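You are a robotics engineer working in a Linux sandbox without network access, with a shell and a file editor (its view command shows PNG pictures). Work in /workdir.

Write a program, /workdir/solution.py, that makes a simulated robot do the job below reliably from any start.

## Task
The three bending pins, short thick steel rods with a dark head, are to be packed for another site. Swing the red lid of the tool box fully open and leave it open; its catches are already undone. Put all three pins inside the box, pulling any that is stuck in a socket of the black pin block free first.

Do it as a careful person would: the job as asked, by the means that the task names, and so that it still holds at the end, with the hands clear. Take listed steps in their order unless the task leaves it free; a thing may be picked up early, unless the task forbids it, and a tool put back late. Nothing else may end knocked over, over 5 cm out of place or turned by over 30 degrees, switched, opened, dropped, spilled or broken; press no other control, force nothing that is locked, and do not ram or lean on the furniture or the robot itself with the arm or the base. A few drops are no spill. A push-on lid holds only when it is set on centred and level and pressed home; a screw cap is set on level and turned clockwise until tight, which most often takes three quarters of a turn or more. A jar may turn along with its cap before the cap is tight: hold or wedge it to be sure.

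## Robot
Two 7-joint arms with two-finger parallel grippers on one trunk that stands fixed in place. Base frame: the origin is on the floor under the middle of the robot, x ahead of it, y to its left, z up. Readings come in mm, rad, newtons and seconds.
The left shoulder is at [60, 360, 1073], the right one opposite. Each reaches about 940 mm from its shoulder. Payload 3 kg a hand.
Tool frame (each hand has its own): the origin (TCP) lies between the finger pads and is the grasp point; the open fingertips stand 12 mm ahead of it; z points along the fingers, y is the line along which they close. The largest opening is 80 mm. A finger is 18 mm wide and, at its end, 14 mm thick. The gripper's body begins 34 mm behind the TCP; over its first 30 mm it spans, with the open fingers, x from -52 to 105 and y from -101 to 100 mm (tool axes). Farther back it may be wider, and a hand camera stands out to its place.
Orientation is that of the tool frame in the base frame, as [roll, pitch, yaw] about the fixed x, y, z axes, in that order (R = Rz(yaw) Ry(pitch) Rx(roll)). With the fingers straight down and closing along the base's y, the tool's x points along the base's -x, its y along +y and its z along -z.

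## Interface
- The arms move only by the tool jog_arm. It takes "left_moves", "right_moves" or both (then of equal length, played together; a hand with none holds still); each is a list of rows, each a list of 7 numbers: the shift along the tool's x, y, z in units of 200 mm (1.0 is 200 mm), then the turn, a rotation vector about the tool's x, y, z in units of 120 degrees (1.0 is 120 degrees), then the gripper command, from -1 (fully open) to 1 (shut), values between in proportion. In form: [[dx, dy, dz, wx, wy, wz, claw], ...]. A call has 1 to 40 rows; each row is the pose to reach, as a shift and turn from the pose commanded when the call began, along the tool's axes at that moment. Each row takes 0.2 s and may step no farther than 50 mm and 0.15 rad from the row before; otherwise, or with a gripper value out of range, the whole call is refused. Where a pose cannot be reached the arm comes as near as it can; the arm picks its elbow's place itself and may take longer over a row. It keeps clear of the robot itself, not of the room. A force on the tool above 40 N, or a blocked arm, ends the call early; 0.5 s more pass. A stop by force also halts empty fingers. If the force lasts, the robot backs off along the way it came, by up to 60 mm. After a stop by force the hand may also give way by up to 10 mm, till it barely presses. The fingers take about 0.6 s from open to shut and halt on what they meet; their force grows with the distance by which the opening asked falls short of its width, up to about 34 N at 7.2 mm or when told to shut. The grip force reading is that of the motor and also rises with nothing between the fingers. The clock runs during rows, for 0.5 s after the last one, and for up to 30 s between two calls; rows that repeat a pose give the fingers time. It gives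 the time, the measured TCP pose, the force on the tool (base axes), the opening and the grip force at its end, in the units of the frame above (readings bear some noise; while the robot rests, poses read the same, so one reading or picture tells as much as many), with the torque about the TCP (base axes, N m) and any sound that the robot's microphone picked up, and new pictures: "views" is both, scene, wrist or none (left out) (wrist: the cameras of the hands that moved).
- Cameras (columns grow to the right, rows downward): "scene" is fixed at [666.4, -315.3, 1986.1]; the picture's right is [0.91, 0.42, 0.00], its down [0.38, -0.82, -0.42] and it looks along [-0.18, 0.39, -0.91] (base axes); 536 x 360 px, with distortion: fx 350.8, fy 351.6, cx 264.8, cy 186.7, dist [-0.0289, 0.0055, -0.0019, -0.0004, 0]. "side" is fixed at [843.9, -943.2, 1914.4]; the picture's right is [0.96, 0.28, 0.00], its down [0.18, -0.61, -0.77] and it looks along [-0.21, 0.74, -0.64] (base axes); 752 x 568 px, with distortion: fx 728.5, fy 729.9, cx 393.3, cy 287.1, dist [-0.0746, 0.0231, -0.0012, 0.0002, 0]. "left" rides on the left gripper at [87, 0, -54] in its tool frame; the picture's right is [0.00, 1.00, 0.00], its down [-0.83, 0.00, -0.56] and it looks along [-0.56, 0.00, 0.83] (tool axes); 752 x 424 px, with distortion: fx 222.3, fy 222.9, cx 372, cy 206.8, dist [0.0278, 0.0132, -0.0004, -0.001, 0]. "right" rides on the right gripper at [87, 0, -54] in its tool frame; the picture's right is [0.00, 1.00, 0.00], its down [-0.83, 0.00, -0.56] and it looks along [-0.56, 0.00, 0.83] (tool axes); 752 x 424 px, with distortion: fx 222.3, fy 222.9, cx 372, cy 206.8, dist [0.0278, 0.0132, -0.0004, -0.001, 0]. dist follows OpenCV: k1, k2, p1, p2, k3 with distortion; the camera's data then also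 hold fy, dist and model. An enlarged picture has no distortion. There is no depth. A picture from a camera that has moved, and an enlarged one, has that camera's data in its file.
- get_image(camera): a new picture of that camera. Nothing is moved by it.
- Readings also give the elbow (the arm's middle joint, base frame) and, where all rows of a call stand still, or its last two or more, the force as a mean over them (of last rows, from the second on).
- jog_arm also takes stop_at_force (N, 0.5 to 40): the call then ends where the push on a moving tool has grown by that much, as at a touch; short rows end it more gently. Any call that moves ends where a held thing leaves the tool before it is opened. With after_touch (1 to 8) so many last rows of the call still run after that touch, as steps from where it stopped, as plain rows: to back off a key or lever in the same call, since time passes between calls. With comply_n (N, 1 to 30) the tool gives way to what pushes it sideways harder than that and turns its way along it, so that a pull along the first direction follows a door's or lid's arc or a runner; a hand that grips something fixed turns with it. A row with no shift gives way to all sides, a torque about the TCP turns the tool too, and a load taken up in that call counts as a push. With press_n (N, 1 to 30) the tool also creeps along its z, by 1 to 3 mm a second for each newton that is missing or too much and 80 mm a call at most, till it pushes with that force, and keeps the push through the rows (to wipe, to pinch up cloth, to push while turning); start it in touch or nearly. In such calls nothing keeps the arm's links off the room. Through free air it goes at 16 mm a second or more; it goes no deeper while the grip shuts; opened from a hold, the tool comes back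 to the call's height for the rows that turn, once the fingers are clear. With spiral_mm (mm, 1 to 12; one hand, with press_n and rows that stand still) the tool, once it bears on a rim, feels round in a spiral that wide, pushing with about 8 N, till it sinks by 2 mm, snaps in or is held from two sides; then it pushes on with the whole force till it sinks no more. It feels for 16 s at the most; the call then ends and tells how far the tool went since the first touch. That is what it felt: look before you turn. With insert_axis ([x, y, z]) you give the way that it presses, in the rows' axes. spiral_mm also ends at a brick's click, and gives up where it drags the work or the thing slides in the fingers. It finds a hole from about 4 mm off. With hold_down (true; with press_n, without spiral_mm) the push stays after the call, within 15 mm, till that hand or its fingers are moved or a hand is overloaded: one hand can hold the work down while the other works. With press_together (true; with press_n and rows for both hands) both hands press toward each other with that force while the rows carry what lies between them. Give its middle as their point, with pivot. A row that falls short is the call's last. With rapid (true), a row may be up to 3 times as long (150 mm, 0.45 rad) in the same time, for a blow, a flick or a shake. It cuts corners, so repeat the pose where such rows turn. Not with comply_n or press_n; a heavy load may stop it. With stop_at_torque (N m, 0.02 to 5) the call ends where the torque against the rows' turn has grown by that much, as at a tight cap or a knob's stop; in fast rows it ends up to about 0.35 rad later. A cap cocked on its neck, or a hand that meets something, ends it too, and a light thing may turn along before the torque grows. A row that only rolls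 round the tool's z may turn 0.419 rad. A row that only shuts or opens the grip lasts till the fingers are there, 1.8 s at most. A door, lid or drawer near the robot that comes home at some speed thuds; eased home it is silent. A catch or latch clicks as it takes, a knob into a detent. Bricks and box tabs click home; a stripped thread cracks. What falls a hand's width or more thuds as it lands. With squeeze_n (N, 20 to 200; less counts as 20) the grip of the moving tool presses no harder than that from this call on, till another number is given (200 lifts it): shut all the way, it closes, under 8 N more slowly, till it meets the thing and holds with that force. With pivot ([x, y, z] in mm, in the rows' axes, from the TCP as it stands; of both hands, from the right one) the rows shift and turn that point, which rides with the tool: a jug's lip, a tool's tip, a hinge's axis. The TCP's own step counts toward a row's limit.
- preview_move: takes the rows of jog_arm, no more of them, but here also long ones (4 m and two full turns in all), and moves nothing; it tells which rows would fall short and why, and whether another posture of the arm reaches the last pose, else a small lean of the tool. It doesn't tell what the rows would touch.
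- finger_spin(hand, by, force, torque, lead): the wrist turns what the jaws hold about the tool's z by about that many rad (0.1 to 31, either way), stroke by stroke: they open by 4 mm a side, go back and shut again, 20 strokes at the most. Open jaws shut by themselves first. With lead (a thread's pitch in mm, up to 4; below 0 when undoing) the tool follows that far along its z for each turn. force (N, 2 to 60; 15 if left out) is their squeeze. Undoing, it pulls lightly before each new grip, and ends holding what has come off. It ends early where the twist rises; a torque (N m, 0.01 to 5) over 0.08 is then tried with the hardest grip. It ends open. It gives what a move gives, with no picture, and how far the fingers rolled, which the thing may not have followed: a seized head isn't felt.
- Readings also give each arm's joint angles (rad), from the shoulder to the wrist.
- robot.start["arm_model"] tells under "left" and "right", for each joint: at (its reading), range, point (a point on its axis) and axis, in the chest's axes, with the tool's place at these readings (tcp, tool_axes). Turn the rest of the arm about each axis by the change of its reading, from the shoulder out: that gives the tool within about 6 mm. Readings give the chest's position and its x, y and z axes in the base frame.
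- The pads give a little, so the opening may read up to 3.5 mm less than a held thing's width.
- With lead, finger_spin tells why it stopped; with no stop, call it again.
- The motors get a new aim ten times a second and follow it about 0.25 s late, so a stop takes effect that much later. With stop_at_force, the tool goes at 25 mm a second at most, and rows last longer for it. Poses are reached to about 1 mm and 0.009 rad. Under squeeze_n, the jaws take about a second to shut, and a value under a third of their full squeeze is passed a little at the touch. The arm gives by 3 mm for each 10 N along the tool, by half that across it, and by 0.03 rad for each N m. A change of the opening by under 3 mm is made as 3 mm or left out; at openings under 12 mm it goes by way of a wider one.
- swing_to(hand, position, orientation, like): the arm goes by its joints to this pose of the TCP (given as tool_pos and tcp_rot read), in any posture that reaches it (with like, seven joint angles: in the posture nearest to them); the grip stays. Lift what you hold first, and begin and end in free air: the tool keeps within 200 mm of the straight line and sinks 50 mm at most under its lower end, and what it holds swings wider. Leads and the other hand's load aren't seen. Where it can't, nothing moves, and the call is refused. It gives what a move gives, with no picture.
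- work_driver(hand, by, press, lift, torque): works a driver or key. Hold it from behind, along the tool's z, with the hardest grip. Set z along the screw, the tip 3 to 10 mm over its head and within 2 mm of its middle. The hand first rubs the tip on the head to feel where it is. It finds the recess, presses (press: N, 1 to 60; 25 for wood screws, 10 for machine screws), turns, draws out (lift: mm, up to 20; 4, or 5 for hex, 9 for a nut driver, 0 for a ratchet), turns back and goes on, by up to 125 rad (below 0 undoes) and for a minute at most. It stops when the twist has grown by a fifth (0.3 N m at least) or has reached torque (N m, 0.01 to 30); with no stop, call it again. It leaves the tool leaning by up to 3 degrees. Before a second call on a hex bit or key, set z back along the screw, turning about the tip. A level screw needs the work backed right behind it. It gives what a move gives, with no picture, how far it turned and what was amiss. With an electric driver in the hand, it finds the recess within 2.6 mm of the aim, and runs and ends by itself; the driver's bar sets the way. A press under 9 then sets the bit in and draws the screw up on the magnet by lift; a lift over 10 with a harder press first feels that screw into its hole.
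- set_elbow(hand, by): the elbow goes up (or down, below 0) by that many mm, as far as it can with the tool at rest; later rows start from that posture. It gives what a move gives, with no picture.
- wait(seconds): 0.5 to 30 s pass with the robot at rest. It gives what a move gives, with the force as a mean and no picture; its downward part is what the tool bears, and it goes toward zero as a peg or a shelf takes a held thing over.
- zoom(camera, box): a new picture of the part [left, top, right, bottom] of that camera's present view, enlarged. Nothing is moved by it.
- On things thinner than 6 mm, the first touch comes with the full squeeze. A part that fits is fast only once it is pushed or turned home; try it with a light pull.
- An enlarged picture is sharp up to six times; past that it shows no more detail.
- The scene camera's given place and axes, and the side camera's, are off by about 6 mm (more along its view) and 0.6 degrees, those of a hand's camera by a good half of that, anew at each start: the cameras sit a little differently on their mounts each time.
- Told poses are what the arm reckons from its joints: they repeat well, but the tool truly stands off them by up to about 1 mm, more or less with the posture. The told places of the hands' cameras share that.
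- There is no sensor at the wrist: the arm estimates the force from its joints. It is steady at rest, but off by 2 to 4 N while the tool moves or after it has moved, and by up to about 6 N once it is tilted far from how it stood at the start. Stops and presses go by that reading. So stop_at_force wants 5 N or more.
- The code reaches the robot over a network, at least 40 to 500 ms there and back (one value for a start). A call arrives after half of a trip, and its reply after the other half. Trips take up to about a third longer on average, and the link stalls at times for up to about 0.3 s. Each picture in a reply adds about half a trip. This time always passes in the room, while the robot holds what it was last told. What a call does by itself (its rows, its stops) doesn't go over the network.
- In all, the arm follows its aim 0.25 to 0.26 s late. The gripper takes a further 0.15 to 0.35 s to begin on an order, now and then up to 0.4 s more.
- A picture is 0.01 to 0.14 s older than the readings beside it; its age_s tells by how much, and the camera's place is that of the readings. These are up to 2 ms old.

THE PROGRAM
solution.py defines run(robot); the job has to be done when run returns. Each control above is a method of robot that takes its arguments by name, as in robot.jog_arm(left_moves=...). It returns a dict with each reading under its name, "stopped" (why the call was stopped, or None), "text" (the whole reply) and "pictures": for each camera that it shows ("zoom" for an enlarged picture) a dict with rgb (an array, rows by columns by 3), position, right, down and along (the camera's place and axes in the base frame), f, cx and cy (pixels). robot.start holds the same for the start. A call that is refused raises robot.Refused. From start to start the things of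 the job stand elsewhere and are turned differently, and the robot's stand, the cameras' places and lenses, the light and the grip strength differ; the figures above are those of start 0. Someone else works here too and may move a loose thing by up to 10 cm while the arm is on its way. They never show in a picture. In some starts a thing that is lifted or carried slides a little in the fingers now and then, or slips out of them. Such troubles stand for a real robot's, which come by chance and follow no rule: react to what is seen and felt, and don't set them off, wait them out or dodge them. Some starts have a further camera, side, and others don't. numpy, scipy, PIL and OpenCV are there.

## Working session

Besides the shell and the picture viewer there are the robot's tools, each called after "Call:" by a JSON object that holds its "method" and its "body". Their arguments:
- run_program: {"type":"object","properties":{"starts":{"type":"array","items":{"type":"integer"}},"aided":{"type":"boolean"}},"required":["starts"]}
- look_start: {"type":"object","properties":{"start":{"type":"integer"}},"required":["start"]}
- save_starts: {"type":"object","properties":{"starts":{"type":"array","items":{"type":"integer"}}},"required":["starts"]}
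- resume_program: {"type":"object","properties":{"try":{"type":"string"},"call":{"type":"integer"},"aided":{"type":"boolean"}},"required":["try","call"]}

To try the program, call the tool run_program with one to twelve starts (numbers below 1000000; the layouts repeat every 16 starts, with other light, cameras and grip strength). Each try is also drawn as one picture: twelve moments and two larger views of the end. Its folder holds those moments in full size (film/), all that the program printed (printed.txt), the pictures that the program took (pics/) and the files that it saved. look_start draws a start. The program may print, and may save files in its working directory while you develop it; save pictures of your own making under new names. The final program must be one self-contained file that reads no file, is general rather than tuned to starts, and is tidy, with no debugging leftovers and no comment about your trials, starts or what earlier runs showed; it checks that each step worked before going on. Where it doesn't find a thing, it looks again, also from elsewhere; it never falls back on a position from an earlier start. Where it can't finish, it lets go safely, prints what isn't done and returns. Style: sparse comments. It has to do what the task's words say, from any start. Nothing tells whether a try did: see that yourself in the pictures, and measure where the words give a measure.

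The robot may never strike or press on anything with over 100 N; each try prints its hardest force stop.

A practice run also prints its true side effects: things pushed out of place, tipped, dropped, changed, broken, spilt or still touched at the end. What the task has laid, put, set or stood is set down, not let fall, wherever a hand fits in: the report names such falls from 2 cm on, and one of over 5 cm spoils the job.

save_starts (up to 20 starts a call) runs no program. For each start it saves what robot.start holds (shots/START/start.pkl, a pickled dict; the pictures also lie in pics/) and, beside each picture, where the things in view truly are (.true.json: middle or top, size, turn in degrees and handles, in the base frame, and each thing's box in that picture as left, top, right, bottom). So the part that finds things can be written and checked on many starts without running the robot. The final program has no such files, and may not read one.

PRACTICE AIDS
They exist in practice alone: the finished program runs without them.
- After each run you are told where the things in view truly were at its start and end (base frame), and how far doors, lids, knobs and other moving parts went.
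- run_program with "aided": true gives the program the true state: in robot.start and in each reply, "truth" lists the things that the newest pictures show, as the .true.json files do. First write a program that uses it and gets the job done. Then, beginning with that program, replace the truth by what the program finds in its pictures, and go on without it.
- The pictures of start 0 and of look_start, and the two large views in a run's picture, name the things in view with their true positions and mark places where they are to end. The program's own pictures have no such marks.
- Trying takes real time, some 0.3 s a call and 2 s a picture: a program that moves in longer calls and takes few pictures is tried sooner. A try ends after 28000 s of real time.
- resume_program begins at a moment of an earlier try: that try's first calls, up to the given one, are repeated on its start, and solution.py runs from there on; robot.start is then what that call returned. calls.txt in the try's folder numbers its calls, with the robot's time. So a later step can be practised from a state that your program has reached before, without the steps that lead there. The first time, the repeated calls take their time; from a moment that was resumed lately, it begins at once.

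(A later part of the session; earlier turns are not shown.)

Call:
{"method": "run_program", "body": {"starts": [1229,1234,1243,1236], "aided": true}}

```text
start 1229: the program ran to its end; ended at 312 s after 125 calls; force stops 0; side effects: pin was dropped, not set down; bending pin was let fall 19 cm into its place; picture: runs/039_start1229/film.png
truly, at the start (base frame, mm): tool box lid middle [621.0, 146.0, 1067.0], turned to -0.0 degrees (shut 0.0, open 105.0); bending pin middle [798.0, -180.0, 965.0], turned 0.0 degrees; tool box middle [621.0, 145.0, 963.0], turned -177.0 degrees; bending pin middle [798.0, -80.0, 965.0], turned 0.0 degrees; bending pin middle [620.0, -267.0, 910.0], turned 0.0 degrees; right tool box catch middle [503.0, 271.0, 986.0], turned to 90.0 degrees (shut 0.0, open 90.0)
truly, at the end (base frame, mm): tool box lid middle [628.0, -33.0, 1118.0], turned to 105.0 degrees (shut 0.0, open 105.0); bending pin middle [508.0, 143.0, 915.0], turned 2.0 degrees; tool box middle [619.0, 144.0, 963.0], turned -177.0 degrees; bending pin middle [606.0, 166.0, 915.0], turned 3.0 degrees; bending pin middle [555.0, 162.0, 914.0], turned 3.0 degrees; vice screw bar middle [383.0, 510.0, 946.0], turned to -0.0 degrees (shut 0.0, open 200.0); vice jaw middle [458.0, 510.0, 970.0], slid to -0.0 (shut 0.0, open 80.0)
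truly, parts that move: tool box lid turns from 0 (shut) to 105 (open) degrees: -0 at the start, -0 to 105 on the way, 105 at the end; right tool box catch turns from 0 (shut) to 90 (open) degrees: 90 at the start, 90 to 90 on the way, 90 at the end; left tool box catch turns from 0 (shut) to 90 (open) degrees: 90 at the start, 90 to 90 on the way, 90 at the end; vice jaw slides from 0 (shut) to 80 (open) mm: -0 at the start, -0 to -0 on the way, -0 at the end; vice screw bar turns from 0 (shut) to 200 (open) degrees: -0 at the start, -0 to -0 on the way, -0 at the end; left workbench drawer slides from 0 (shut) to 415 (open) mm: 0 at the start, 0 to 0 on the way, 0 at the end; anti-spatter spray bottle trigger turns from 0 (shut) to 20 (open) degrees: -0 at the start, -0 to -0 on the way, -0 at the end; right workbench drawer slides from 0 (shut) to 415 (open) mm: 0 at the start, 0 to 0 on the way, 0 at the end
droop at pitch 17 0.0
Trouble: the pin slipped out of the fingers
Done: the lid is open and the pins are in the box

start 1234: the program ran to its end; ended at 233 s after 99 calls; force stops 0; side effects: pin was dropped, not set down; pin was dropped, not set down; bending pin was let fall 18 cm into its place; bending pin was let fall 17 cm into its place; picture: runs/039_start1234/film.png
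truly, at the start (base frame, mm): tool box lid middle [511.0, 193.0, 1067.0], turned to -0.0 degrees (shut 0.0, open 105.0); bending pin middle [698.0, -180.0, 965.0], turned 0.0 degrees; tool box middle [513.0, 193.0, 963.0], turned -110.0 degrees; bending pin middle [698.0, -80.0, 965.0], turned 0.0 degrees; bending pin middle [520.0, -267.0, 910.0], turned 0.0 degrees; left tool box catch middle [427.0, 343.0, 986.0], turned to 90.0 degrees (shut 0.0, open 90.0); right tool box catch middle [350.0, 133.0, 986.0], turned to 90.0 degrees (shut 0.0, open 90.0)
truly, at the end (base frame, mm): tool box lid middle [680.0, 132.0, 1118.0], turned to 105.0 degrees (shut 0.0, open 105.0); bending pin middle [495.0, 148.0, 915.0], turned -107.0 degrees; tool box middle [514.0, 193.0, 963.0], turned -110.0 degrees; bending pin middle [516.0, 258.0, 915.0], turned 36.0 degrees; bending pin middle [467.0, 128.0, 915.0], turned 71.0 degrees; vice jaw middle [358.0, 510.0, 970.0], slid to -0.0 (shut 0.0, open 80.0); vice screw bar middle [283.0, 510.0, 946.0], turned to -0.0 degrees (shut 0.0, open 200.0); left tool box catch middle [429.0, 344.0, 986.0], turned to 90.0 degrees (shut 0.0, open 90.0)
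truly, parts that move: tool box lid turns from 0 (shut) to 105 (open) degrees: -0 at the start, -0 to 105 on the way, 105 at the end; left tool box catch turns from 0 (shut) to 90 (open) degrees: 90 at the start, 90 to 90 on the way, 90 at the end; right tool box catch turns from 0 (shut) to 90 (open) degrees: 90 at the start, 90 to 90 on the way, 90 at the end; vice jaw slides from 0 (shut) to 80 (open) mm: -0 at the start, -0 to -0 on the way, -0 at the end; vice screw bar turns from 0 (shut) to 200 (open) degrees: -0 at the start, -0 to -0 on the way, -0 at the end; anti-spatter spray bottle trigger turns from 0 (shut) to 20 (open) degrees: -0 at the start, -0 to -0 on the way, -0 at the end
droop at pitch 17 0.0
Trouble: the pin slipped out of the fingers
droop at pitch 17 0.0
Trouble: the pin slipped out of the fingers
Done: the lid is open and the pins are in the box

start 1243: the program ran to its end; ended at 222 s after 95 calls; force stops 0; side effects: pin was dropped, not set down; pin was dropped, not set down; bending pin was let fall 15 cm into its place; bending pin was let fall 18 cm into its place; picture: runs/039_start1243/film.png
truly, at the start (base frame, mm): tool box lid middle [508.0, 107.0, 1067.0], turned to -0.0 degrees (shut 0.0, open 105.0); bending pin middle [748.0, -230.0, 965.0], turned 0.0 degrees; tool box middle [509.0, 107.0, 963.0], turned -88.0 degrees; bending pin middle [748.0, -130.0, 965.0], turned 0.0 degrees; bending pin middle [570.0, -317.0, 910.0], turned 0.0 degrees; left tool box catch middle [374.0, 215.0, 986.0], turned to 90.0 degrees (shut 0.0, open 90.0); right tool box catch middle [381.0, -9.0, 986.0], turned to 90.0 degrees (shut 0.0, open 90.0)
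truly, at the end (base frame, mm): tool box lid middle [687.0, 113.0, 1118.0], turned to 105.0 degrees (shut 0.0, open 105.0); bending pin middle [464.0, -6.0, 914.0], turned 45.0 degrees; tool box middle [510.0, 108.0, 963.0], turned -88.0 degrees; bending pin middle [476.0, 77.0, 915.0], turned 85.0 degrees; bending pin middle [500.0, 34.0, 915.0], turned 87.0 degrees; vice jaw middle [408.0, 460.0, 970.0], slid to -0.0 (shut 0.0, open 80.0); vice screw bar middle [333.0, 460.0, 946.0], turned to -0.0 degrees (shut 0.0, open 200.0)
truly, parts that move: tool box lid turns from 0 (shut) to 105 (open) degrees: -0 at the start, -0 to 105 on the way, 105 at the end; left tool box catch turns from 0 (shut) to 90 (open) degrees: 90 at the start, 90 to 90 on the way, 90 at the end; right tool box catch turns from 0 (shut) to 90 (open) degrees: 90 at the start, 90 to 90 on the way, 90 at the end; vice jaw slides from 0 (shut) to 80 (open) mm: -0 at the start, -0 to -0 on the way, -0 at the end; vice screw bar turns from 0 (shut) to 200 (open) degrees: -0 at the start, -0 to -0 on the way, -0 at the end; left workbench drawer slides from 0 (shut) to 415 (open) mm: 0 at the start, 0 to 0 on the way, 0 at the end; right workbench drawer slides from 0 (shut) to 415 (open) mm: 0 at the start, 0 to 0 on the way, 0 at the end
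droop at pitch 8 0.0
Trouble: the pin slipped out of the fingers
droop at pitch 17 0.0
Trouble: the pin slipped out of the fingers
Done: the lid is open and the pins are in the box

start 1236: the program ran to its end; ended at 267 s after 120 calls; force stops 0; side effects: pin was dropped, not set down; pin was dropped, not set down; bending pin was let fall 17 cm into its place; bending pin was let fall 18 cm into its place; picture: runs/039_start1236/film.png
truly, at the start (base frame, mm): tool box lid middle [522.0, 226.0, 1067.0], turned to -0.0 degrees (shut 0.0, open 105.0); bending pin middle [698.0, -130.0, 965.0], turned 0.0 degrees; tool box middle [521.0, 226.0, 963.0], turned 66.0 degrees; bending pin middle [698.0, -30.0, 965.0], turned 0.0 degrees; bending pin middle [520.0, -217.0, 910.0], turned 0.0 degrees
truly, at the end (base frame, mm): tool box lid middle [360.0, 301.0, 1118.0], turned to 105.0 degrees (shut 0.0, open 105.0); bending pin middle [529.0, 95.0, 915.0], turned 163.0 degrees; tool box middle [522.0, 227.0, 963.0], turned 66.0 degrees; bending pin middle [541.0, 210.0, 915.0], turned 75.0 degrees; bending pin middle [559.0, 262.0, 915.0], turned -114.0 degrees; vice jaw middle [358.0, 560.0, 970.0], slid to -0.0 (shut 0.0, open 80.0); vice screw bar middle [283.0, 560.0, 946.0], turned to -0.0 degrees (shut 0.0, open 200.0)
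truly, parts that move: tool box lid turns from 0 (shut) to 105 (open) degrees: -0 at the start, -0 to 105 on the way, 105 at the end; left tool box catch turns from 0 (shut) to 90 (open) degrees: 90 at the start, 90 to 90 on the way, 90 at the end; right tool box catch turns from 0 (shut) to 90 (open) degrees: 90 at the start, 90 to 90 on the way, 90 at the end; vice jaw slides from 0 (shut) to 80 (open) mm: -0 at the start, -0 to -0 on the way, -0 at the end; vice screw bar turns from 0 (shut) to 200 (open) degrees: -0 at the start, -0 to -0 on the way, -0 at the end; anti-spatter spray bottle trigger turns from 0 (shut) to 20 (open) degrees: -0 at the start, -0 to -0 on the way, -0 at the end
droop at pitch 17 0.0
Trouble: the pin slipped out of the fingers
droop at pitch 17 0.0
Trouble: the pin slipped out of the fingers
Trouble: the pin has been moved
Done: the lid is open and the pins are in the box
```

```bash
cd /workdir/dev && ls -la && cat build.sh && wc -l p*.py
```

```text
total 428388
drwxr-xr-x 2 agent agent      4096 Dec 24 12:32 .
drwxr-xr-x 8 agent agent      4096 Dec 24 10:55 ..
-rw-r--r-- 1 agent agent      2806 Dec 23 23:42 base.py
-rwxr-xr-x 1 agent agent       427 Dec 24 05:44 build.sh
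-rw-r--r-- 1 agent agent    214661 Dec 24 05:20 cands0.pkl
-rw-r--r-- 1 agent agent    213890 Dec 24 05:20 cands1.pkl
-rw-r--r-- 1 agent agent      2434 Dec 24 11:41 collect.py
-rw-r--r-- 1 agent agent      1749 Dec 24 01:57 common.py
-rw-r--r-- 1 agent agent      2454 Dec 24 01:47 data.py
-rw-r--r-- 1 agent agent       639 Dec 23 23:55 dbg.py
-rw-r--r-- 1 agent agent     29480 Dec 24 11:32 droop.pkl
-rw-r--r-- 1 agent agent       672 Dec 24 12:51 droop.py
-rw-r--r-- 1 agent agent      1629 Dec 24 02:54 events.py
-rw-r--r-- 1 agent agent     74816 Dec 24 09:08 final_024.py
-rw-r--r-- 1 agent agent     76595 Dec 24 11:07 final_030.py
-rw-r--r-- 1 agent agent 379002310 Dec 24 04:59 firsts.pkl
-rw-r--r-- 1 agent agent       181 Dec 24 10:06 fmt.sh
-rw-r--r-- 1 agent agent       860 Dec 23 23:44 geo.py
-rw-r--r-- 1 agent agent      1468 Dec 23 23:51 kin0.py
-rw-r--r-- 1 agent agent    586019 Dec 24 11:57 lean0.pkl
-rw-r--r-- 1 agent agent  56597767 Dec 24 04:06 lidviews.pkl
-rw-r--r-- 1 agent agent      1895 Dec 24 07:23 logproxy.py
-rw-r--r-- 1 agent agent      1783 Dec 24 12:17 m1.txt
-rw-r--r-- 1 agent agent        63 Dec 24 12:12 m2.txt
-rw-r--r-- 1 agent agent      5477 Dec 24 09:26 mock.py
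-rw-r--r-- 1 agent agent      1437 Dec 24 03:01 mockrun.py
-rw-r--r-- 1 agent agent       725 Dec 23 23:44 mont.py
-rw-r--r-- 1 agent agent       415 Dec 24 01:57 onlevel.txt
-rw-r--r-- 1 agent agent      7677 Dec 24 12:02 p0_head.py
-rw-r--r-- 1 agent agent      8659 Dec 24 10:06 p1_kin.py
-rw-r--r-- 1 agent agent      8383 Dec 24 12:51 p2_opts.py
-rw-r--r-- 1 agent agent      5424 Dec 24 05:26 p3_arm.bak
-rw-r--r-- 1 agent agent      6578 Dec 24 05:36 p3_arm.low
-rw-r--r-- 1 agent agent      6797 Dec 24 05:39 p3_arm.py
-rw-r--r-- 1 agent agent      8507 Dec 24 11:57 p4a_view.py
-rw-r--r-- 1 agent agent     11590 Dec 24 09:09 p4b_find.bak
-rw-r--r-- 1 agent agent     14141 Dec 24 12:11 p4b_find.py
-rw-r--r-- 1 agent agent     21679 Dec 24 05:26 p5_job.bak
-rw-r--r-- 1 agent agent     26252 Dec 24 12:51 p5_job.py
-rw-r--r-- 1 agent agent    667721 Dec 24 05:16 pinviews0.pkl
-rw-r--r-- 1 agent agent    648388 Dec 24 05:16 pinviews1.pkl
-rw-r--r-- 1 agent agent      1117 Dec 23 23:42 probe1.py
-rw-r--r-- 1 agent agent      1712 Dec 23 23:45 probe2.py
-rw-r--r-- 1 agent agent      1318 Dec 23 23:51 probe3.py
-rw-r--r-- 1 agent agent      3860 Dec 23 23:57 probe4.py
-rw-r--r-- 1 agent agent      2524 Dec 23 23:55 reach.py
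-rw-r--r-- 1 agent agent      1796 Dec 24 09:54 replay.py
-rw-r--r-- 1 agent agent      1372 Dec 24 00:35 showlog.py
-rw-r--r-- 1 agent agent      1301 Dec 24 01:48 t_body.py
-rw-r--r-- 1 agent agent       618 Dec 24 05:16 t_cand.py
-rw-r--r-- 1 agent agent      2822 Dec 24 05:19 t_cand2.py
-rw-r--r-- 1 agent agent      1332 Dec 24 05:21 t_cand3.py
-rw-r--r-- 1 agent agent       836 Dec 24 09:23 t_cand4.py
-rw-r--r-- 1 agent agent       801 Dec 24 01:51 t_clut.py
-rw-r--r-- 1 agent agent      1633 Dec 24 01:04 t_col.py
-rw-r--r-- 1 agent agent       531 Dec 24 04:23 t_col2.py
-rw-r--r-- 1 agent agent       957 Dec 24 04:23 t_col3.py
-rw-r--r-- 1 agent agent       725 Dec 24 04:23 t_col4.py
-rw-r--r-- 1 agent agent      1189 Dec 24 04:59 t_col5.py
-rw-r--r-- 1 agent agent      2186 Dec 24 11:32 t_droop.py
-rw-r--r-- 1 agent agent      1033 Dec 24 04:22 t_f5.py
-rw-r--r-- 1 agent agent      1026 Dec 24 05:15 t_f6.py
-rw-r--r-- 1 agent agent       358 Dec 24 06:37 t_f7.py
-rw-r--r-- 1 agent agent      1160 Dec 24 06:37 t_f8.py
-rw-r--r-- 1 agent agent      1141 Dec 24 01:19 t_find1.py
-rw-r--r-- 1 agent agent      3260 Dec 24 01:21 t_find2.py
-rw-r--r-- 1 agent agent      1626 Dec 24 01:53 t_find3.py
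-rw-r--r-- 1 agent agent      1511 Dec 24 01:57 t_find4.py
-rw-r--r-- 1 agent agent       847 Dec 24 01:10 t_fit1.py
-rw-r--r-- 1 agent agent       325 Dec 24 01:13 t_fit2.py
-rw-r--r-- 1 agent agent      1253 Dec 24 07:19 t_grips.py
-rw-r--r-- 1 agent agent       363 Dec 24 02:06 t_h.py
-rw-r--r-- 1 agent agent       694 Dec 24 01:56 t_lay.py
-rw-r--r-- 1 agent agent       490 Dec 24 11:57 t_lean0.py
-rw-r--r-- 1 agent agent      2303 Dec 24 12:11 t_lean1.py
-rw-r--r-- 1 agent agent      1122 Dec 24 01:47 t_lid.py
-rw-r--r-- 1 agent agent       800 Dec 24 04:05 t_lid2.py
-rw-r--r-- 1 agent agent       623 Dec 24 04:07 t_lid3.py
-rw-r--r-- 1 agent agent       338 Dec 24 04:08 t_lid4.py
-rw-r--r-- 1 agent agent       655 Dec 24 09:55 t_m1.py
-rw-r--r-- 1 agent agent       948 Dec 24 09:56 t_m2.py
-rw-r--r-- 1 agent agent       972 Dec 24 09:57 t_m3.py
-rw-r--r-- 1 agent agent       605 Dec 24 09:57 t_m4.py
-rw-r--r-- 1 agent agent       878 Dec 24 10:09 t_m5.py
-rw-r--r-- 1 agent agent      1211 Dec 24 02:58 t_map.py
-rw-r--r-- 1 agent agent       402 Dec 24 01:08 t_off.py
-rw-r--r-- 1 agent agent       730 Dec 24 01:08 t_off2.py
-rw-r--r-- 1 agent agent       942 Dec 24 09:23 t_p1.py
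-rw-r--r-- 1 agent agent       431 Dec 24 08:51 t_p2.py
-rw-r--r-- 1 agent agent      1255 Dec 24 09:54 t_p3.py
-rw-r--r-- 1 agent agent      1140 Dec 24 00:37 t_pad0.py
-rw-r--r-- 1 agent agent      1678 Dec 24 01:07 t_pad1.py
-rw-r--r-- 1 agent agent       733 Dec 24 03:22 t_r1.py
-rw-r--r-- 1 agent agent       900 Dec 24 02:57 t_r2.py
-rw-r--r-- 1 agent agent       969 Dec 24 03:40 t_r3.py
-rw-r--r-- 1 agent agent       922 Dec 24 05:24 t_route.py
-rw-r--r-- 1 agent agent      1159 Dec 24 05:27 t_route2.py
-rw-r--r-- 1 agent agent      1840 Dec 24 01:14 t_shape.py
-rw-r--r-- 1 agent agent      2262 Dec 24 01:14 t_shape2.py
-rw-r--r-- 1 agent agent       872 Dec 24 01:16 t_shape3.py
-rw-r--r-- 1 agent agent      1481 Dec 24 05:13 t_slide.py
-rw-r--r-- 1 agent agent      1306 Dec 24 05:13 t_slips.py
-rw-r--r-- 1 agent agent       764 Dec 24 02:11 t_st.py
-rw-r--r-- 1 agent agent       869 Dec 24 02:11 t_st2.py
-rw-r--r-- 1 agent agent       308 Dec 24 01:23 t_tab.py
-rw-r--r-- 1 agent agent       712 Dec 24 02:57 t_tab2.py
-rw-r--r-- 1 agent agent       936 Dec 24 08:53 t_tidy.py
-rw-r--r-- 1 agent agent       848 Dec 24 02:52 t_v.py
-rw-r--r-- 1 agent agent      1097 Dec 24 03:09 t_wt.py
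-rw-r--r-- 1 agent agent      1173 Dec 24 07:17 t_wt2.py
-rw-r--r-- 1 agent agent      2185 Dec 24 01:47 truth_eyes.py
-rw-r--r-- 1 agent agent       862 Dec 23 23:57 util.py
#!/bin/bash
cd /workdir/dev
parts="p0_head.py p1_kin.py p2_opts.py p4a_view.py p4b_find.py p3_arm.py p5_job.py"
[ "$1" = log ] && parts="$parts logproxy.py"
python3 - $parts <<'PY'
import sys,ast
s='\n\n\n'.join(open(f).read().strip('\n') for f in sys.argv[1:])+'\n'
ast.parse(s); open('/workdir/solution.py','w').write(s); print(s.count('\n'),'lines')
PY
[ -n "$2" ] && sed -i "s/^CHAOS=0/CHAOS=$2/" /workdir/solution.py
true
  228 p0_head.py
  168 p1_kin.py
  191 p2_opts.py
  137 p3_arm.py
  166 p4a_view.py
  288 p4b_find.py
  538 p5_job.py
   23 probe1.py
   34 probe2.py
   20 probe3.py
   52 probe4.py
 1845 total
```

```bash
cd /workdir/dev && cat p0_head.py p1_kin.py p2_opts.py
```

```text
"""Opens the tool box by the tab of its lid and lays the three bending pins inside.

Lengths are in mm and angles in rad, in the robot's base frame unless said otherwise.
"""
from dataclasses import dataclass, replace
from itertools import product

import cv2
import numpy as np
from scipy import ndimage
from scipy.spatial.transform import Rotation

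X, Y, Z = np.eye(3)
DEG = np.pi / 180

# Tool box, in its own frame: x to the front, y along the hinge, z up from the bench.
BOX_HALF = (103.0, 198.5)
WALL, FLOOR, RIM, LID_TOP, HANDLE_TOP = 4.0, 4.0, 124.0, 176.0, 210.0
HINGE = np.array([-105.5, 0.0, RIM])
TAB = np.array([113.0, 0.0, 130.0])
TAB_HALF = np.array([7.5, 35.0, 5.0])
LID_UPRIGHT, LID_OPEN = 83 * DEG, 105 * DEG

# Pins and pin block.
PINS = 3
PIN_LENGTH, HEAD_LENGTH, SHAFT_RADIUS, HEAD_RADIUS = 115.0, 15.0, 10.0, 12.5
LYING_HEIGHT = 11.0
BLOCK_HALF = (74.0, 25.0)
BLOCK_PLATE, SOCKET_TOP, SOCKET_PITCH, SOCKET_RADIUS = 8.0, 45.0, 50.0, 17.5

FINGERTIP = 12.0
CAMERA = np.array([87.0, 0.0, -54.0])
PAD_EDGE = np.array([(9.5, 4, 9.4), (9.5, 9, 9.4), (9.5, 9, -4.6), (-9.5, 9, -4.6), (-9.5, 4, -4.6)])
BENCH = 900.0
WANTED_GAP = 14.0
JOINT_WEIGHTS = np.array([1, 1, 1, 1, 0.7, 0.7, 0.4])


class Trouble(Exception):
    """A step did not work; the caller may look again and retry."""


def unit(v):
    v = np.asarray(v, float)
    return v / np.linalg.norm(v, axis=-1, keepdims=True)


def turn(axis, angle):
    return Rotation.from_rotvec(np.asarray(axis, float) * angle).as_matrix()


def heading(angle):
    return np.array([np.cos(angle), np.sin(angle), 0.0])


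def hand_frame(yaw, pitch=0.0, roll=0.0):
    """Fingers down, camera side toward yaw; pitch raises the camera side."""
    x = heading(yaw)
    return np.column_stack([x, np.cross(-Z, x), -Z]) @ turn(X, roll) @ turn(Y, pitch)


def blend(a, b, t):
    spin = Rotation.from_matrix(a[1].T @ b[1]).as_rotvec()
    return a[0] + (b[0] - a[0]) * t, a[1] @ turn(spin, t)


def solid(centre, half, axes=np.eye(3)):
    return np.asarray(centre, float), axes, np.asarray(half, float)


def distance_to(points, solids):
    nearest = np.full(points.shape[:-1], np.inf)
    for centre, axes, half in solids:
        q = np.abs((points - centre) @ axes) - half
        outside = np.sqrt((np.maximum(q, 0) ** 2).sum(-1))
        nearest = np.minimum(nearest, outside + np.minimum(q.max(-1), 0))
    return nearest


def slab(half_x, half_y, radius, height):
    """Points round a level rectangle with rounded corners."""
    return np.array([[(half_x - radius) * a, (half_y - radius) * b, height] + heading(angle) * [a, b, 0] * radius
                     for a in (-1, 1) for b in (-1, 1) for angle in np.linspace(0, np.pi / 2, 4)])


def rod(start, end, radius):
    """Points round the two ends of a cylinder."""
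    way = unit(end - start)
    side = unit(np.cross(way, X if abs(way[2]) > 0.8 else Z))
    angles = np.linspace(0, 2 * np.pi, 16, endpoint=False)[:, None]
    ring = radius * (side * np.cos(angles) + np.cross(way, side) * np.sin(angles))
    return np.vstack([start + ring, end + ring])


BODY_SHAPE = np.vstack([slab(*BOX_HALF, 15, z) for z in (0, RIM)])
LID_SHAPE = np.vstack([slab(104.5, 199.5, 15, RIM), slab(104.5, 199.5, 15, LID_TOP - 5),
                       slab(100, 196, 11, LID_TOP + 1)])
TAB_SHAPE = TAB + np.vstack([slab(*TAB_HALF[:2], 2, z * TAB_HALF[2]) for z in (-1, 1)])


@dataclass
class Box:
    origin: np.ndarray
    yaw: float
    lid: float = 0.0

    @property
    def axes(self):
        return turn(Z, self.yaw)

    @property
    def lid_axes(self):
        return self.axes @ turn(Y, -self.lid)

    @property
    def opened(self):
        return replace(self, lid=LID_OPEN)

    def on_body(self, local):
        return self.origin + np.asarray(local, float) @ self.axes.T

    def on_lid(self, local):
        return self.on_body(HINGE) + (np.asarray(local, float) - HINGE) @ self.lid_axes.T

    def local(self, point):
        return (point - self.origin) @ self.axes

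    @property
    def middle(self):
        return self.origin

    def moved(self, shift, spin):
        return Box(self.origin + shift, self.yaw + spin[2], self.lid)

    def edges(self, view):
        yield "red", view.outline(self.on_lid(LID_SHAPE), 10)
        if self.lid:
            yield "dark", view.outline(self.on_body(BODY_SHAPE), 10)
        else:  # seen at a low angle, the lid's sides mirror the bench and don't look red
            yield "red", view.outline(self.on_lid(LID_SHAPE[LID_SHAPE[:, 2] > RIM + 10]), 10)
        yield "red", view.outline(self.on_lid(TAB_SHAPE), 2.5)

    def covers(self, points):
        return (np.abs(self.local(points)[..., :2]) < BOX_HALF).all(-1)

    def screens(self):
        return self.solids() + [solid(self.on_body(Z * RIM / 2), [*BOX_HALF, RIM / 2], self.axes)]

    def solids(self):
        a, b = BOX_HALF
        body = []
        for s in (-1, 1):
            body += [([s * (a - WALL / 2), 0, RIM / 2], [WALL / 2, b, RIM / 2]),
                     ([0, s * (b - WALL / 2), RIM / 2], [a, WALL / 2, RIM / 2]),
                     ([a + 25, s * 112, 86], [25, 22, 14])]
        lid = [([0, 0, (RIM + LID_TOP) / 2], [a + 1.5, b + 1, (LID_TOP - RIM) / 2]),
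               ([0, 0, (LID_TOP + HANDLE_TOP) / 2], [10, 76, (HANDLE_TOP - LID_TOP) / 2])]
        if self.lid == LID_OPEN:
            lid.append((TAB, [TAB_HALF[0], 135, TAB_HALF[2]]))
        return ([solid(self.on_body(c), h, self.axes) for c, h in body]
                + [solid(self.on_lid(c), h, self.lid_axes) for c, h in lid])


@dataclass(eq=False)
class Pin:
    top: np.ndarray
    way: np.ndarray
    stray: bool = False

    def at(self, length):
        return self.top + self.way * length

    @property
    def middle(self):
        return self.at(PIN_LENGTH / 2)

    @property
    def yaw(self):
        return np.arctan2(self.way[1], self.way[0])

    @property
    def upright(self):
        return self.way[2] < -0.8

    def moved(self, shift, spin):
        way = turn(spin, 1) @ self.way
        return Pin(self.middle + shift - way * PIN_LENGTH / 2, way)

    def edges(self, view):
        yield "dark", view.outline(rod(self.top, self.at(HEAD_LENGTH), HEAD_RADIUS - 1), 2)
        if self.upright:
            yield "dark", view.outline(rod(self.at(78), self.at(PIN_LENGTH), SOCKET_RADIUS), 4)
        else:
            # The shaft's flanks mirror the wood, so only a narrower band looks like steel.
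            yield "not wood", view.outline(rod(self.at(HEAD_LENGTH), self.at(PIN_LENGTH - 1), 7), 3)

    def solids(self):
        side = unit(np.cross(self.way, X if self.upright else Z))
        axes = np.column_stack([self.way, side, np.cross(self.way, side)])
        return [solid(self.middle, [PIN_LENGTH / 2, HEAD_RADIUS, HEAD_RADIUS], axes)]


@dataclass
class Block:
    origin: np.ndarray
    yaw: float

    @property
    def middle(self):
        return self.origin

    def moved(self, shift, spin):
        return Block(self.origin + shift, self.yaw + spin[2])

    def edges(self, view):
        plate = np.vstack([slab(*BLOCK_HALF, 1, z) for z in (0, BLOCK_PLATE)])
        yield "dark", view.outline(self.origin + plate @ turn(Z, self.yaw).T, 4)
        for socket in self.sockets():
            yield "dark", view.outline(rod(socket + Z * BLOCK_PLATE, socket + Z * SOCKET_TOP, SOCKET_RADIUS), 4)

    def sockets(self):
        return [self.origin + heading(self.yaw) * SOCKET_PITCH * k for k in (-1, 0, 1)]

    def solids(self):
        halves = [*BLOCK_HALF, BLOCK_PLATE], [SOCKET_PITCH + SOCKET_RADIUS, SOCKET_RADIUS, SOCKET_TOP]
        return [solid(self.origin, half, turn(Z, self.yaw)) for half in halves]


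class Chain:
    """Kinematics of one arm, for many postures at once, and its shape as spheres."""

    def __init__(self, start, side):
        model = start["arm_model"][side]
        chest = np.array(start["chest axes"]).T
        place = np.array(start["chest position"])
        self.mirror = 1 if side == "right" else -1
        self.rest = np.array(model["at"])
        self.low, self.high = np.array(model["range"]).T
        self.point = np.array(model["point"]) @ chest.T + place
        self.axis = unit(model["axis"]) @ chest.T
        self.tcp = chest @ model["tcp"] + place
        self.tool = Rotation.from_matrix(chest @ np.array(model["tool_axes"]).T).as_matrix()
        self.cross = np.array([np.cross(np.eye(3), a) for a in self.axis])
        self.arm_spheres = self._arm_spheres()

    def _arm_spheres(self):
        shoulder, _, upper, elbow, wrist = self.point[:5]
        forearm = self.axis[4] * np.sign(self.axis[4] @ (elbow - wrist))
        inner = self.axis[5] * self.mirror
        spheres = [(2, shoulder + (upper - shoulder) * t, 62) for t in (0.3, 0.55, 0.8)]
        spheres += [(3, elbow + self.axis[3] * s, 62) for s in (-50, 0, 50)]
        spheres += [(4, wrist + forearm * t, 58) for t in (0, 160, 210, 260, 310)]
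        spheres += [(4, wrist + forearm * t + inner * s, r)
                    for t, s, r in ((0, 50, 55), (0, 88, 45), (50, 90, 42), (100, 85, 42), (150, 55, 48))]
        spheres += [(5, self.tcp - self.tool[:, 2] * t, r) for t, r in ((165, 46), (205, 52), (245, 46))]
        return [np.array(column) for column in zip(*spheres)]

    def hand_spheres(self, opening, load=()):
        """Rows of x, y, z, radius in the tool frame; the fingers and the load come last."""
        body = [(0, y, -54, 21) for y in np.linspace(-81, 81, 10)]
        body += [(0, y, -84, 25) for y in np.linspace(-77, 77, 7)]
        body += [(0, 0, -120, 45), (-34, 0, -56, 20), (-34, 0, -86, 20), (93, 0, -62, 21), (62, 0, -82, 12)]
        body += [(t, -t * self.mirror, -120, r) for t, r in ((30, 34), (55, 28))]
        ends = [(0, s * (opening / 2 + y), z, r)
                for s in (-1, 1) for y, z, r in ((6, 3, 9), (9, -10, 10), (14, -24, 12))]
        return np.array(body + ends + list(load), float), len(body)

    def links(self, postures):
        angle = (postures - self.rest)[..., None, None]
        R = np.eye(3) + np.sin(angle) * self.cross + (1 - np.cos(angle)) * (self.cross @ self.cross)
        t = self.point - (R @ self.point[:, :, None])[..., 0]
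        for i in range(1, 7):
            t[:, i] = t[:, i - 1] + (R[:, i - 1] @ t[:, i, :, None])[..., 0]
            R[:, i] = R[:, i - 1] @ R[:, i]
        return R, t

    def forward(self, postures):
        R, t = self.links(np.atleast_2d(postures))
        return R[:, 6] @ self.tcp + t[:, 6], R[:, 6] @ self.tool

    def solve(self, postures, place, frame, rounds):
        """Least-motion steps toward the poses; gives the postures and whether they got there."""
        for _ in range(rounds):
            R, t = self.links(postures)
            tcp = R[:, 6] @ self.tcp + t[:, 6]
            D = frame @ (R[:, 6] @ self.tool).transpose(0, 2, 1)
            spin = (D[:, [2, 0, 1], [1, 2, 0]] - D[:, [1, 2, 0], [2, 0, 1]]) / 2
            angle = np.arctan2(np.linalg.norm(spin, axis=1), (np.trace(D, axis1=1, axis2=2) - 1) / 2)
            error = np.hstack([(place - tcp) / 300, unit(spin + 1e-12) * angle[:, None]])
            axis = (R @ self.axis[:, :, None])[..., 0]
            lever = tcp[:, None] - (R @ self.point[:, :, None])[..., 0] - t
            J = np.concatenate([np.cross(axis, lever) / 300, axis], 2)
            step = (J @ np.linalg.solve(J.transpose(0, 2, 1) @ J + 1e-3 * np.eye(6), error[..., None]))[..., 0]
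            step /= np.maximum(1, np.abs(step).max(1, keepdims=True) / 0.5)
            postures = np.clip(postures + step, self.low, self.high)
        return postures, np.linalg.norm(error, axis=1) < 4e-3

    def seeds(self, place, frame, rng):
        """Varied elbow-up postures that point the arm and the hand roughly the right way."""
        n = len(place)
        offset = place - self.point[0]
        bearing = np.arctan2(offset[:, 1], offset[:, 0]) * self.mirror
        swivel = rng.uniform(-1.5, 1.5, n)
        postures = np.column_stack([bearing - 0.8 * swivel, rng.uniform(0.1, 0.8, n), swivel, rng.uniform(1.1, 2, n),
                                    -0.5 * swivel, rng.uniform(1, 1.8, n), np.zeros(n)])
        side = np.einsum("nij,ni->nj", self.forward(postures)[1], frame[:, :, 0])
        middle = (self.low[6] + self.high[6]) / 2 + rng.uniform(-0.7, 0.7, n)
        twist = np.arctan2(side[:, 1], side[:, 0]) * self.mirror
        postures[:, 6] = (twist - middle + np.pi) % (2 * np.pi) - np.pi + middle
        return np.clip(postures, self.low, self.high)

    def joint_room(self, postures):
        room = np.minimum(postures - self.low, self.high - postures).min(1)
        return np.minimum(room, postures[:, 3] - 0.55)  # the arm is straight near 0.47

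    def spheres(self, postures, hand):
        R, t = self.links(postures)
        link, centre, radius = self.arm_spheres
        arm = (R[:, link] @ centre[:, :, None])[..., 0] + t[:, link]
        tool = (hand[:, :3] @ self.tool.T + self.tcp) @ R[:, 6].transpose(0, 2, 1) + t[:, 6, None]
        return np.concatenate([arm, tool], 1), np.concatenate([radius + 12, hand[:, 3]])


@dataclass
class Room:
    """What one arm has to keep clear of. The fingers and their load may come down to the bench."""
    bench: float
    solids: list
    other_arm: tuple
    worktop: object

    def gap_at(self, points):
        return min(distance_to(points, self.solids).min(), self.worktop.clearance(points).min())

    def clearance(self, chain, postures, hand, with_fingers=True):
        shape, n_body = hand
        centres, radii = chain.spheres(postures, shape if with_fingers else shape[:n_body])
        gaps = distance_to(centres, self.solids) - radii
        n = len(chain.arm_spheres[0]) + n_body
        over = centres[:, :n, 2] - self.bench - FLOOR
        if self.worktop:
            over = np.minimum(over, self.worktop.clearance(centres[:, :n]))
        gaps[:, :n] = np.minimum(gaps[:, :n], over - radii[:n])
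        others, other_radii = self.other_arm
        square = (centres ** 2).sum(-1)[..., None] - 2 * centres @ others.T + (others ** 2).sum(-1)
        apart = (np.sqrt(np.maximum(square, 0)) - other_radii).min(-1) - radii - 20
        return np.minimum(gaps, apart).min(1)


@dataclass
class Plan:
    score: float
    gap: float
    poses: list
    postures: np.ndarray
    note: object


def best_plans(chain, options, rooms, hand, rng, now, with_fingers=True, tries=12, keep=8):
    """Ranks options (cost, poses, note), each followed from several first postures."""
    steps = len(options[0][1])
    rooms = rooms if isinstance(rooms, list) else [rooms] * steps
    places = np.array([[p for p, _ in poses] for _, poses, _ in options])
    frames = np.array([[R for _, R in poses] for _, poses, _ in options])
    which = np.repeat(np.arange(len(options)), tries)
    postures = chain.seeds(places[which, 0], frames[which, 0], rng)
    postures[::tries] = now
    path = np.zeros((len(which), 0, 7))
    gap = np.full(len(which), WANTED_GAP)
    slack = np.full(len(which), 0.3)
    for k in range(steps):
        postures, reached = chain.solve(postures, places[which, k], frames[which, k], 5 if k else 18)
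        slack = np.minimum(slack, chain.joint_room(postures))
        good = reached & (slack > 0.08)
        if good.any():
            gap[good] = np.minimum(gap[good], rooms[k].clearance(chain, postures[good], hand, with_fingers))
        good &= gap > 1
        path = np.concatenate([path, postures[:, None]], 1)[good]
        which, postures, gap, slack = which[good], postures[good], gap[good], slack[good]
        if not good.any():
            return []
    cost = np.array([option[0] for option in options])[which]
    elbow = chain.spheres(path[:, 0], hand[0])[0][:, 4, 2] - chain.point[0, 2]
    score = (25 * np.sqrt(gap / WANTED_GAP) + 30 * slack - cost - np.abs(path[:, 0] - now).sum(1) * 0.6
             - np.abs(path[:, :, 2]).max(1) * 2 - np.maximum(0, 170 - elbow) * 0.1)
    return [Plan(score[i], gap[i], options[which[i]][1], path[i], options[which[i]][2])
            for i in np.argsort(-score)[:keep]]


def best_score(plans):
    return plans[0].score if plans else -np.inf


def best_choice(choices):
    """What follows the score in the highest-scoring tuple, or None."""
    return max(choices, key=lambda choice: choice[0])[1:] if choices else None
TAB_GRIP = TAB + [3.0, 0, 0]
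STEEP, SLIDING_DIP = 20 * DEG, 48 * DEG
PAD_CORNER = np.array([4.0, 0.0, 7.0])
NECK, HEAD = 28.0, 9.0
APPROACH_OPENING, RELEASE_OPENING = 42.0, 30.0
PIN_SPACING = 46.0
PITCHES, YAWS = (0, 15, -12, 30), range(0, 360, 30)


@dataclass
class Grip:
    """A pin in the pads, depth beyond the TCP: its end on the camera's side lies reach away and dips by slope."""
    slope: float
    reach: float
    depth: float = 0.0
    head_first: bool = False

    def load(self):
        way = np.array([np.cos(self.slope), 0, np.sin(self.slope)])
        return [(*(way * (self.reach - t) + Z * self.depth), 12) for t in np.linspace(10, PIN_LENGTH - 10, 6)]

    def fits(self, opening):
        width = 2 * (HEAD_RADIUS + 1 if self.reach > PIN_LENGTH - HEAD_LENGTH else SHAFT_RADIUS)
        return width - 4 < opening < width + 1.5

    def sagged(self, frame, height):
        """The grip as it seems to be if the hand was stopped this high: a steep pin has met the floor end on."""
        if self.slope < 30 * DEG or not 70 < height < PIN_LENGTH + 10:
            return self
        return replace(self, slope=80 * DEG + np.arcsin(frame[2, 0]), reach=min(height + 8, PIN_LENGTH - 5))

    def laid(self, spot, yaw):
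        way = heading(yaw)
        end = spot + way * self.reach + Z * LYING_HEIGHT
        return Pin(end, -way) if self.head_first else Pin(end - way * PIN_LENGTH, way)


LEVEL_GRIP = Grip(0.0, 64.0)


def is_pin_wide(opening):
    return 14 < opening < 29


def backed_off(pose, distance):
    return pose[0] - pose[1][:, 2] * distance, pose[1]


def raised(pose, height):
    return pose[0] + Z * height, pose[1]


def tip_drop(frame, opening):
    """How far under the TCP the lowest corner of the fingertips is."""
    return np.abs(frame[2]) @ [9, opening / 2 + 14, FINGERTIP]


def lid_swing(box, first_lean, last_lean, side, steps):
    """The pads pinch the tab's two ends with their leading corner, and the tab swivels between them."""
    poses = []
    for t in np.linspace(box.lid / LID_OPEN, 1, steps):
        lean = first_lean + (last_lean - first_lean) * t
        frame = hand_frame(box.yaw + (np.pi if side > 0 else 0), lean * side)
        grip = replace(box, lid=t * LID_OPEN).on_lid(TAB_GRIP)
        poses.append((grip - frame @ (PAD_CORNER * [side, 1, 1]), frame))
    return poses


def lid_options(box):
    """The steep ways to the tab are for a box that faces away, at the end of the arm's reach."""
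    options = []
    for side, leans in ((1, (9, 15, 22, 30, 40)), (-1, (32, 40, 48))):
        for first, last in product(leans, (60, 45, 30, 15, 0, -15)):
            note, steep = (first * DEG, last * DEG, side), first * DEG < STEEP
            swing = lid_swing(box, *note, 9)
            poses = [backed_off(swing[0], 60 if steep else 90)] + swing + [backed_off(swing[-1], 40)]
            options.append((abs(first - 30) * 0.1 + abs(last - 5) * 0.1 + (side < 0) * 3 + steep * 8, poses, note))
    return options


def wall_options(box, shift):
    """Poses that take the front wall by its rim and slide the box: above, grip, shifted, above."""
    options = []
    for y in (0, -40, 40):
        for side in (1, -1):
            for pitch in (0, 15, -15, 30):
                frame = hand_frame(box.yaw + side * np.pi / 2, pitch * DEG)
                grip = box.on_body([BOX_HALF[0] - WALL / 2, y, RIM - 12]), frame
                end = grip[0] + shift, frame
                options.append((abs(y) * 0.1 + abs(pitch) * 0.1, [raised(grip, 60), grip, end, raised(end, 60)], None))
    return options


def standing_options(pin):
    options = []
    for yaw in np.arange(0, 360, 15) * DEG:
        for length, lean in ((NECK, 15), (NECK, 25), (NECK, 35), (NECK, 45), (HEAD, 20), (HEAD, 35)):
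            grip = pin.at(length), hand_frame(yaw, -lean * DEG)
            poses = [backed_off(grip, 80), backed_off(grip, 40), grip, raised(grip, 30), raised(grip, 55)]
            options.append((abs(lean - 25) * 0.15 + (length == HEAD) * 9, poses,
                            Grip((90 - lean) * DEG, PIN_LENGTH - length)))
    return options


def lying_option(pin, head_first, pitch, roll, reach):
    frame = hand_frame(pin.yaw + np.pi * head_first, pitch * DEG, roll * DEG)
    height = tip_drop(frame, APPROACH_OPENING) + 2 - LYING_HEIGHT
    slope = pitch * DEG + np.arcsin(pin.way[2]) * (1 if head_first else -1)
    grip = pin.at(reach if head_first else PIN_LENGTH - reach) + Z * height, frame
    poses = [raised(grip, 110), raised(grip, 45), grip, raised(grip, 20), raised(grip, 50)]
    cost = abs(slope / DEG) * 0.15 + abs(roll) * 0.7 + ((reach - 64) / 9) ** 2
    return cost, poses, Grip(slope, reach, height, head_first)


def pick_options(pin):
    """Poses: above, close above, grip, half lifted, lifted."""
    if pin.upright:
        return standing_options(pin)
    ways = product((False, True), PITCHES, (0, -8, 8), (64, 76, 55, 90, 30))
    return [lying_option(pin, *way) for way in ways]


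def nudge_options(pin):
    """The shut fingertips push a lying pin along its axis. Poses: above, behind its end, pushed, above."""
    options = []
    for way, length, yaw, pitch in product((pin.way, -pin.way), (60, 100, 140, 170), YAWS, PITCHES):
        frame = hand_frame(pin.yaw + yaw * DEG, pitch * DEG)
        start = pin.middle - way * (PIN_LENGTH / 2 + 32) + Z * (tip_drop(frame, 0) - 2), frame
        end = start[0] + way * (length + 16), frame
        options.append((abs(pitch) * 0.15 + abs(yaw % 180 - 90) * 0.2, [raised(start, 60), start, end, raised(end, 60)],
                        pin.moved(way * length, np.zeros(3))))
    return options


def lay_poses(spot, yaw, roll, grip, height):
    """Lowers a held pin from over height till it lies level with the TCP over spot.

    A sloping pin is set down on its end and swivels in the pads as the hand sinks and draws back.
    """
    pitch = np.clip(grip.slope - SLIDING_DIP, 0, 27 * DEG)
    poses = []
    for t in np.linspace(1, 0, 5):
        dip, frame = max(grip.slope - pitch, 0) * t, hand_frame(yaw, pitch * t, roll)
        rise = max(grip.reach * np.sin(dip) + (SHAFT_RADIUS + grip.depth) * np.cos(dip),
                   tip_drop(frame, RELEASE_OPENING) + 2.5 + 25 * t)
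        ahead = grip.reach * (1 - np.cos(dip) + max(np.cos(SLIDING_DIP) - np.cos(dip), 0)) / 2
        poses.append((spot + heading(yaw) * ahead + Z * rise, frame))
    return [raised(poses[0], height + 35), raised(poses[0], height / 2 + 10)] + poses


def gap_between(a, b):
    along = np.linspace(0, PIN_LENGTH, 12)[:, None]
    return np.linalg.norm(a.at(along)[:, None, :2] - b.at(along)[None, :, :2], axis=2).min()


def crowding(pin, others):
    return sum(max(0, PIN_SPACING - gap_between(pin, other)) for other in others)


def box_options(box, grip, taken, shoulder):
    """Places across the box, filled from the end nearest to the arm."""
    near = np.sign(box.local(shoulder)[1])
    options = []
    for y, way, (skew, roll) in product(np.linspace(-84, 84, 22), (1, -1),
                                        ((0, 0), (0, -10), (0, 10), (-20, 0), (20, 0))):
        yaw = box.yaw + (way < 0) * np.pi + skew * DEG
        spot = box.on_body([-27 * way, y, FLOOR])
        laid = grip.laid(spot, yaw)
        if max(abs(box.local(laid.at(end))[0]) for end in (0, PIN_LENGTH)) < BOX_HALF[0] - WALL - 10:
            cost = (84 - y * near) * 0.06 + abs(roll) * 0.5 + abs(skew) * 0.3 + 3 * crowding(laid, taken)
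            options.append((cost, lay_poses(spot, yaw, roll * DEG, grip, RIM), laid))
    return options


def bench_option(cost, middle, yaw, grip):
    spot = middle - heading(yaw) * (grip.reach - PIN_LENGTH / 2)
    return cost, lay_poses(spot, yaw, 0, grip, 50), grip.laid(spot, yaw)


def look_options(target, yaws, distance, elevations=(67, 55, 78)):
    """Hand poses whose camera has the target well clear of the fingers. yaws: (cost, yaw)."""
    options = []
    for cost, yaw in yaws:
        for rank, elevation in enumerate(np.array(elevations) * DEG):
            for scale in (1.0, 0.85, 1.15):
                frame = hand_frame(yaw, elevation - 67 * DEG)
                camera = target + distance * scale * (heading(yaw) * np.cos(elevation) + Z * np.sin(elevation))
                options.append((cost + 2 * rank + 15 * abs(scale - 1), [(camera - frame @ CAMERA, frame)], None))
    return options
```

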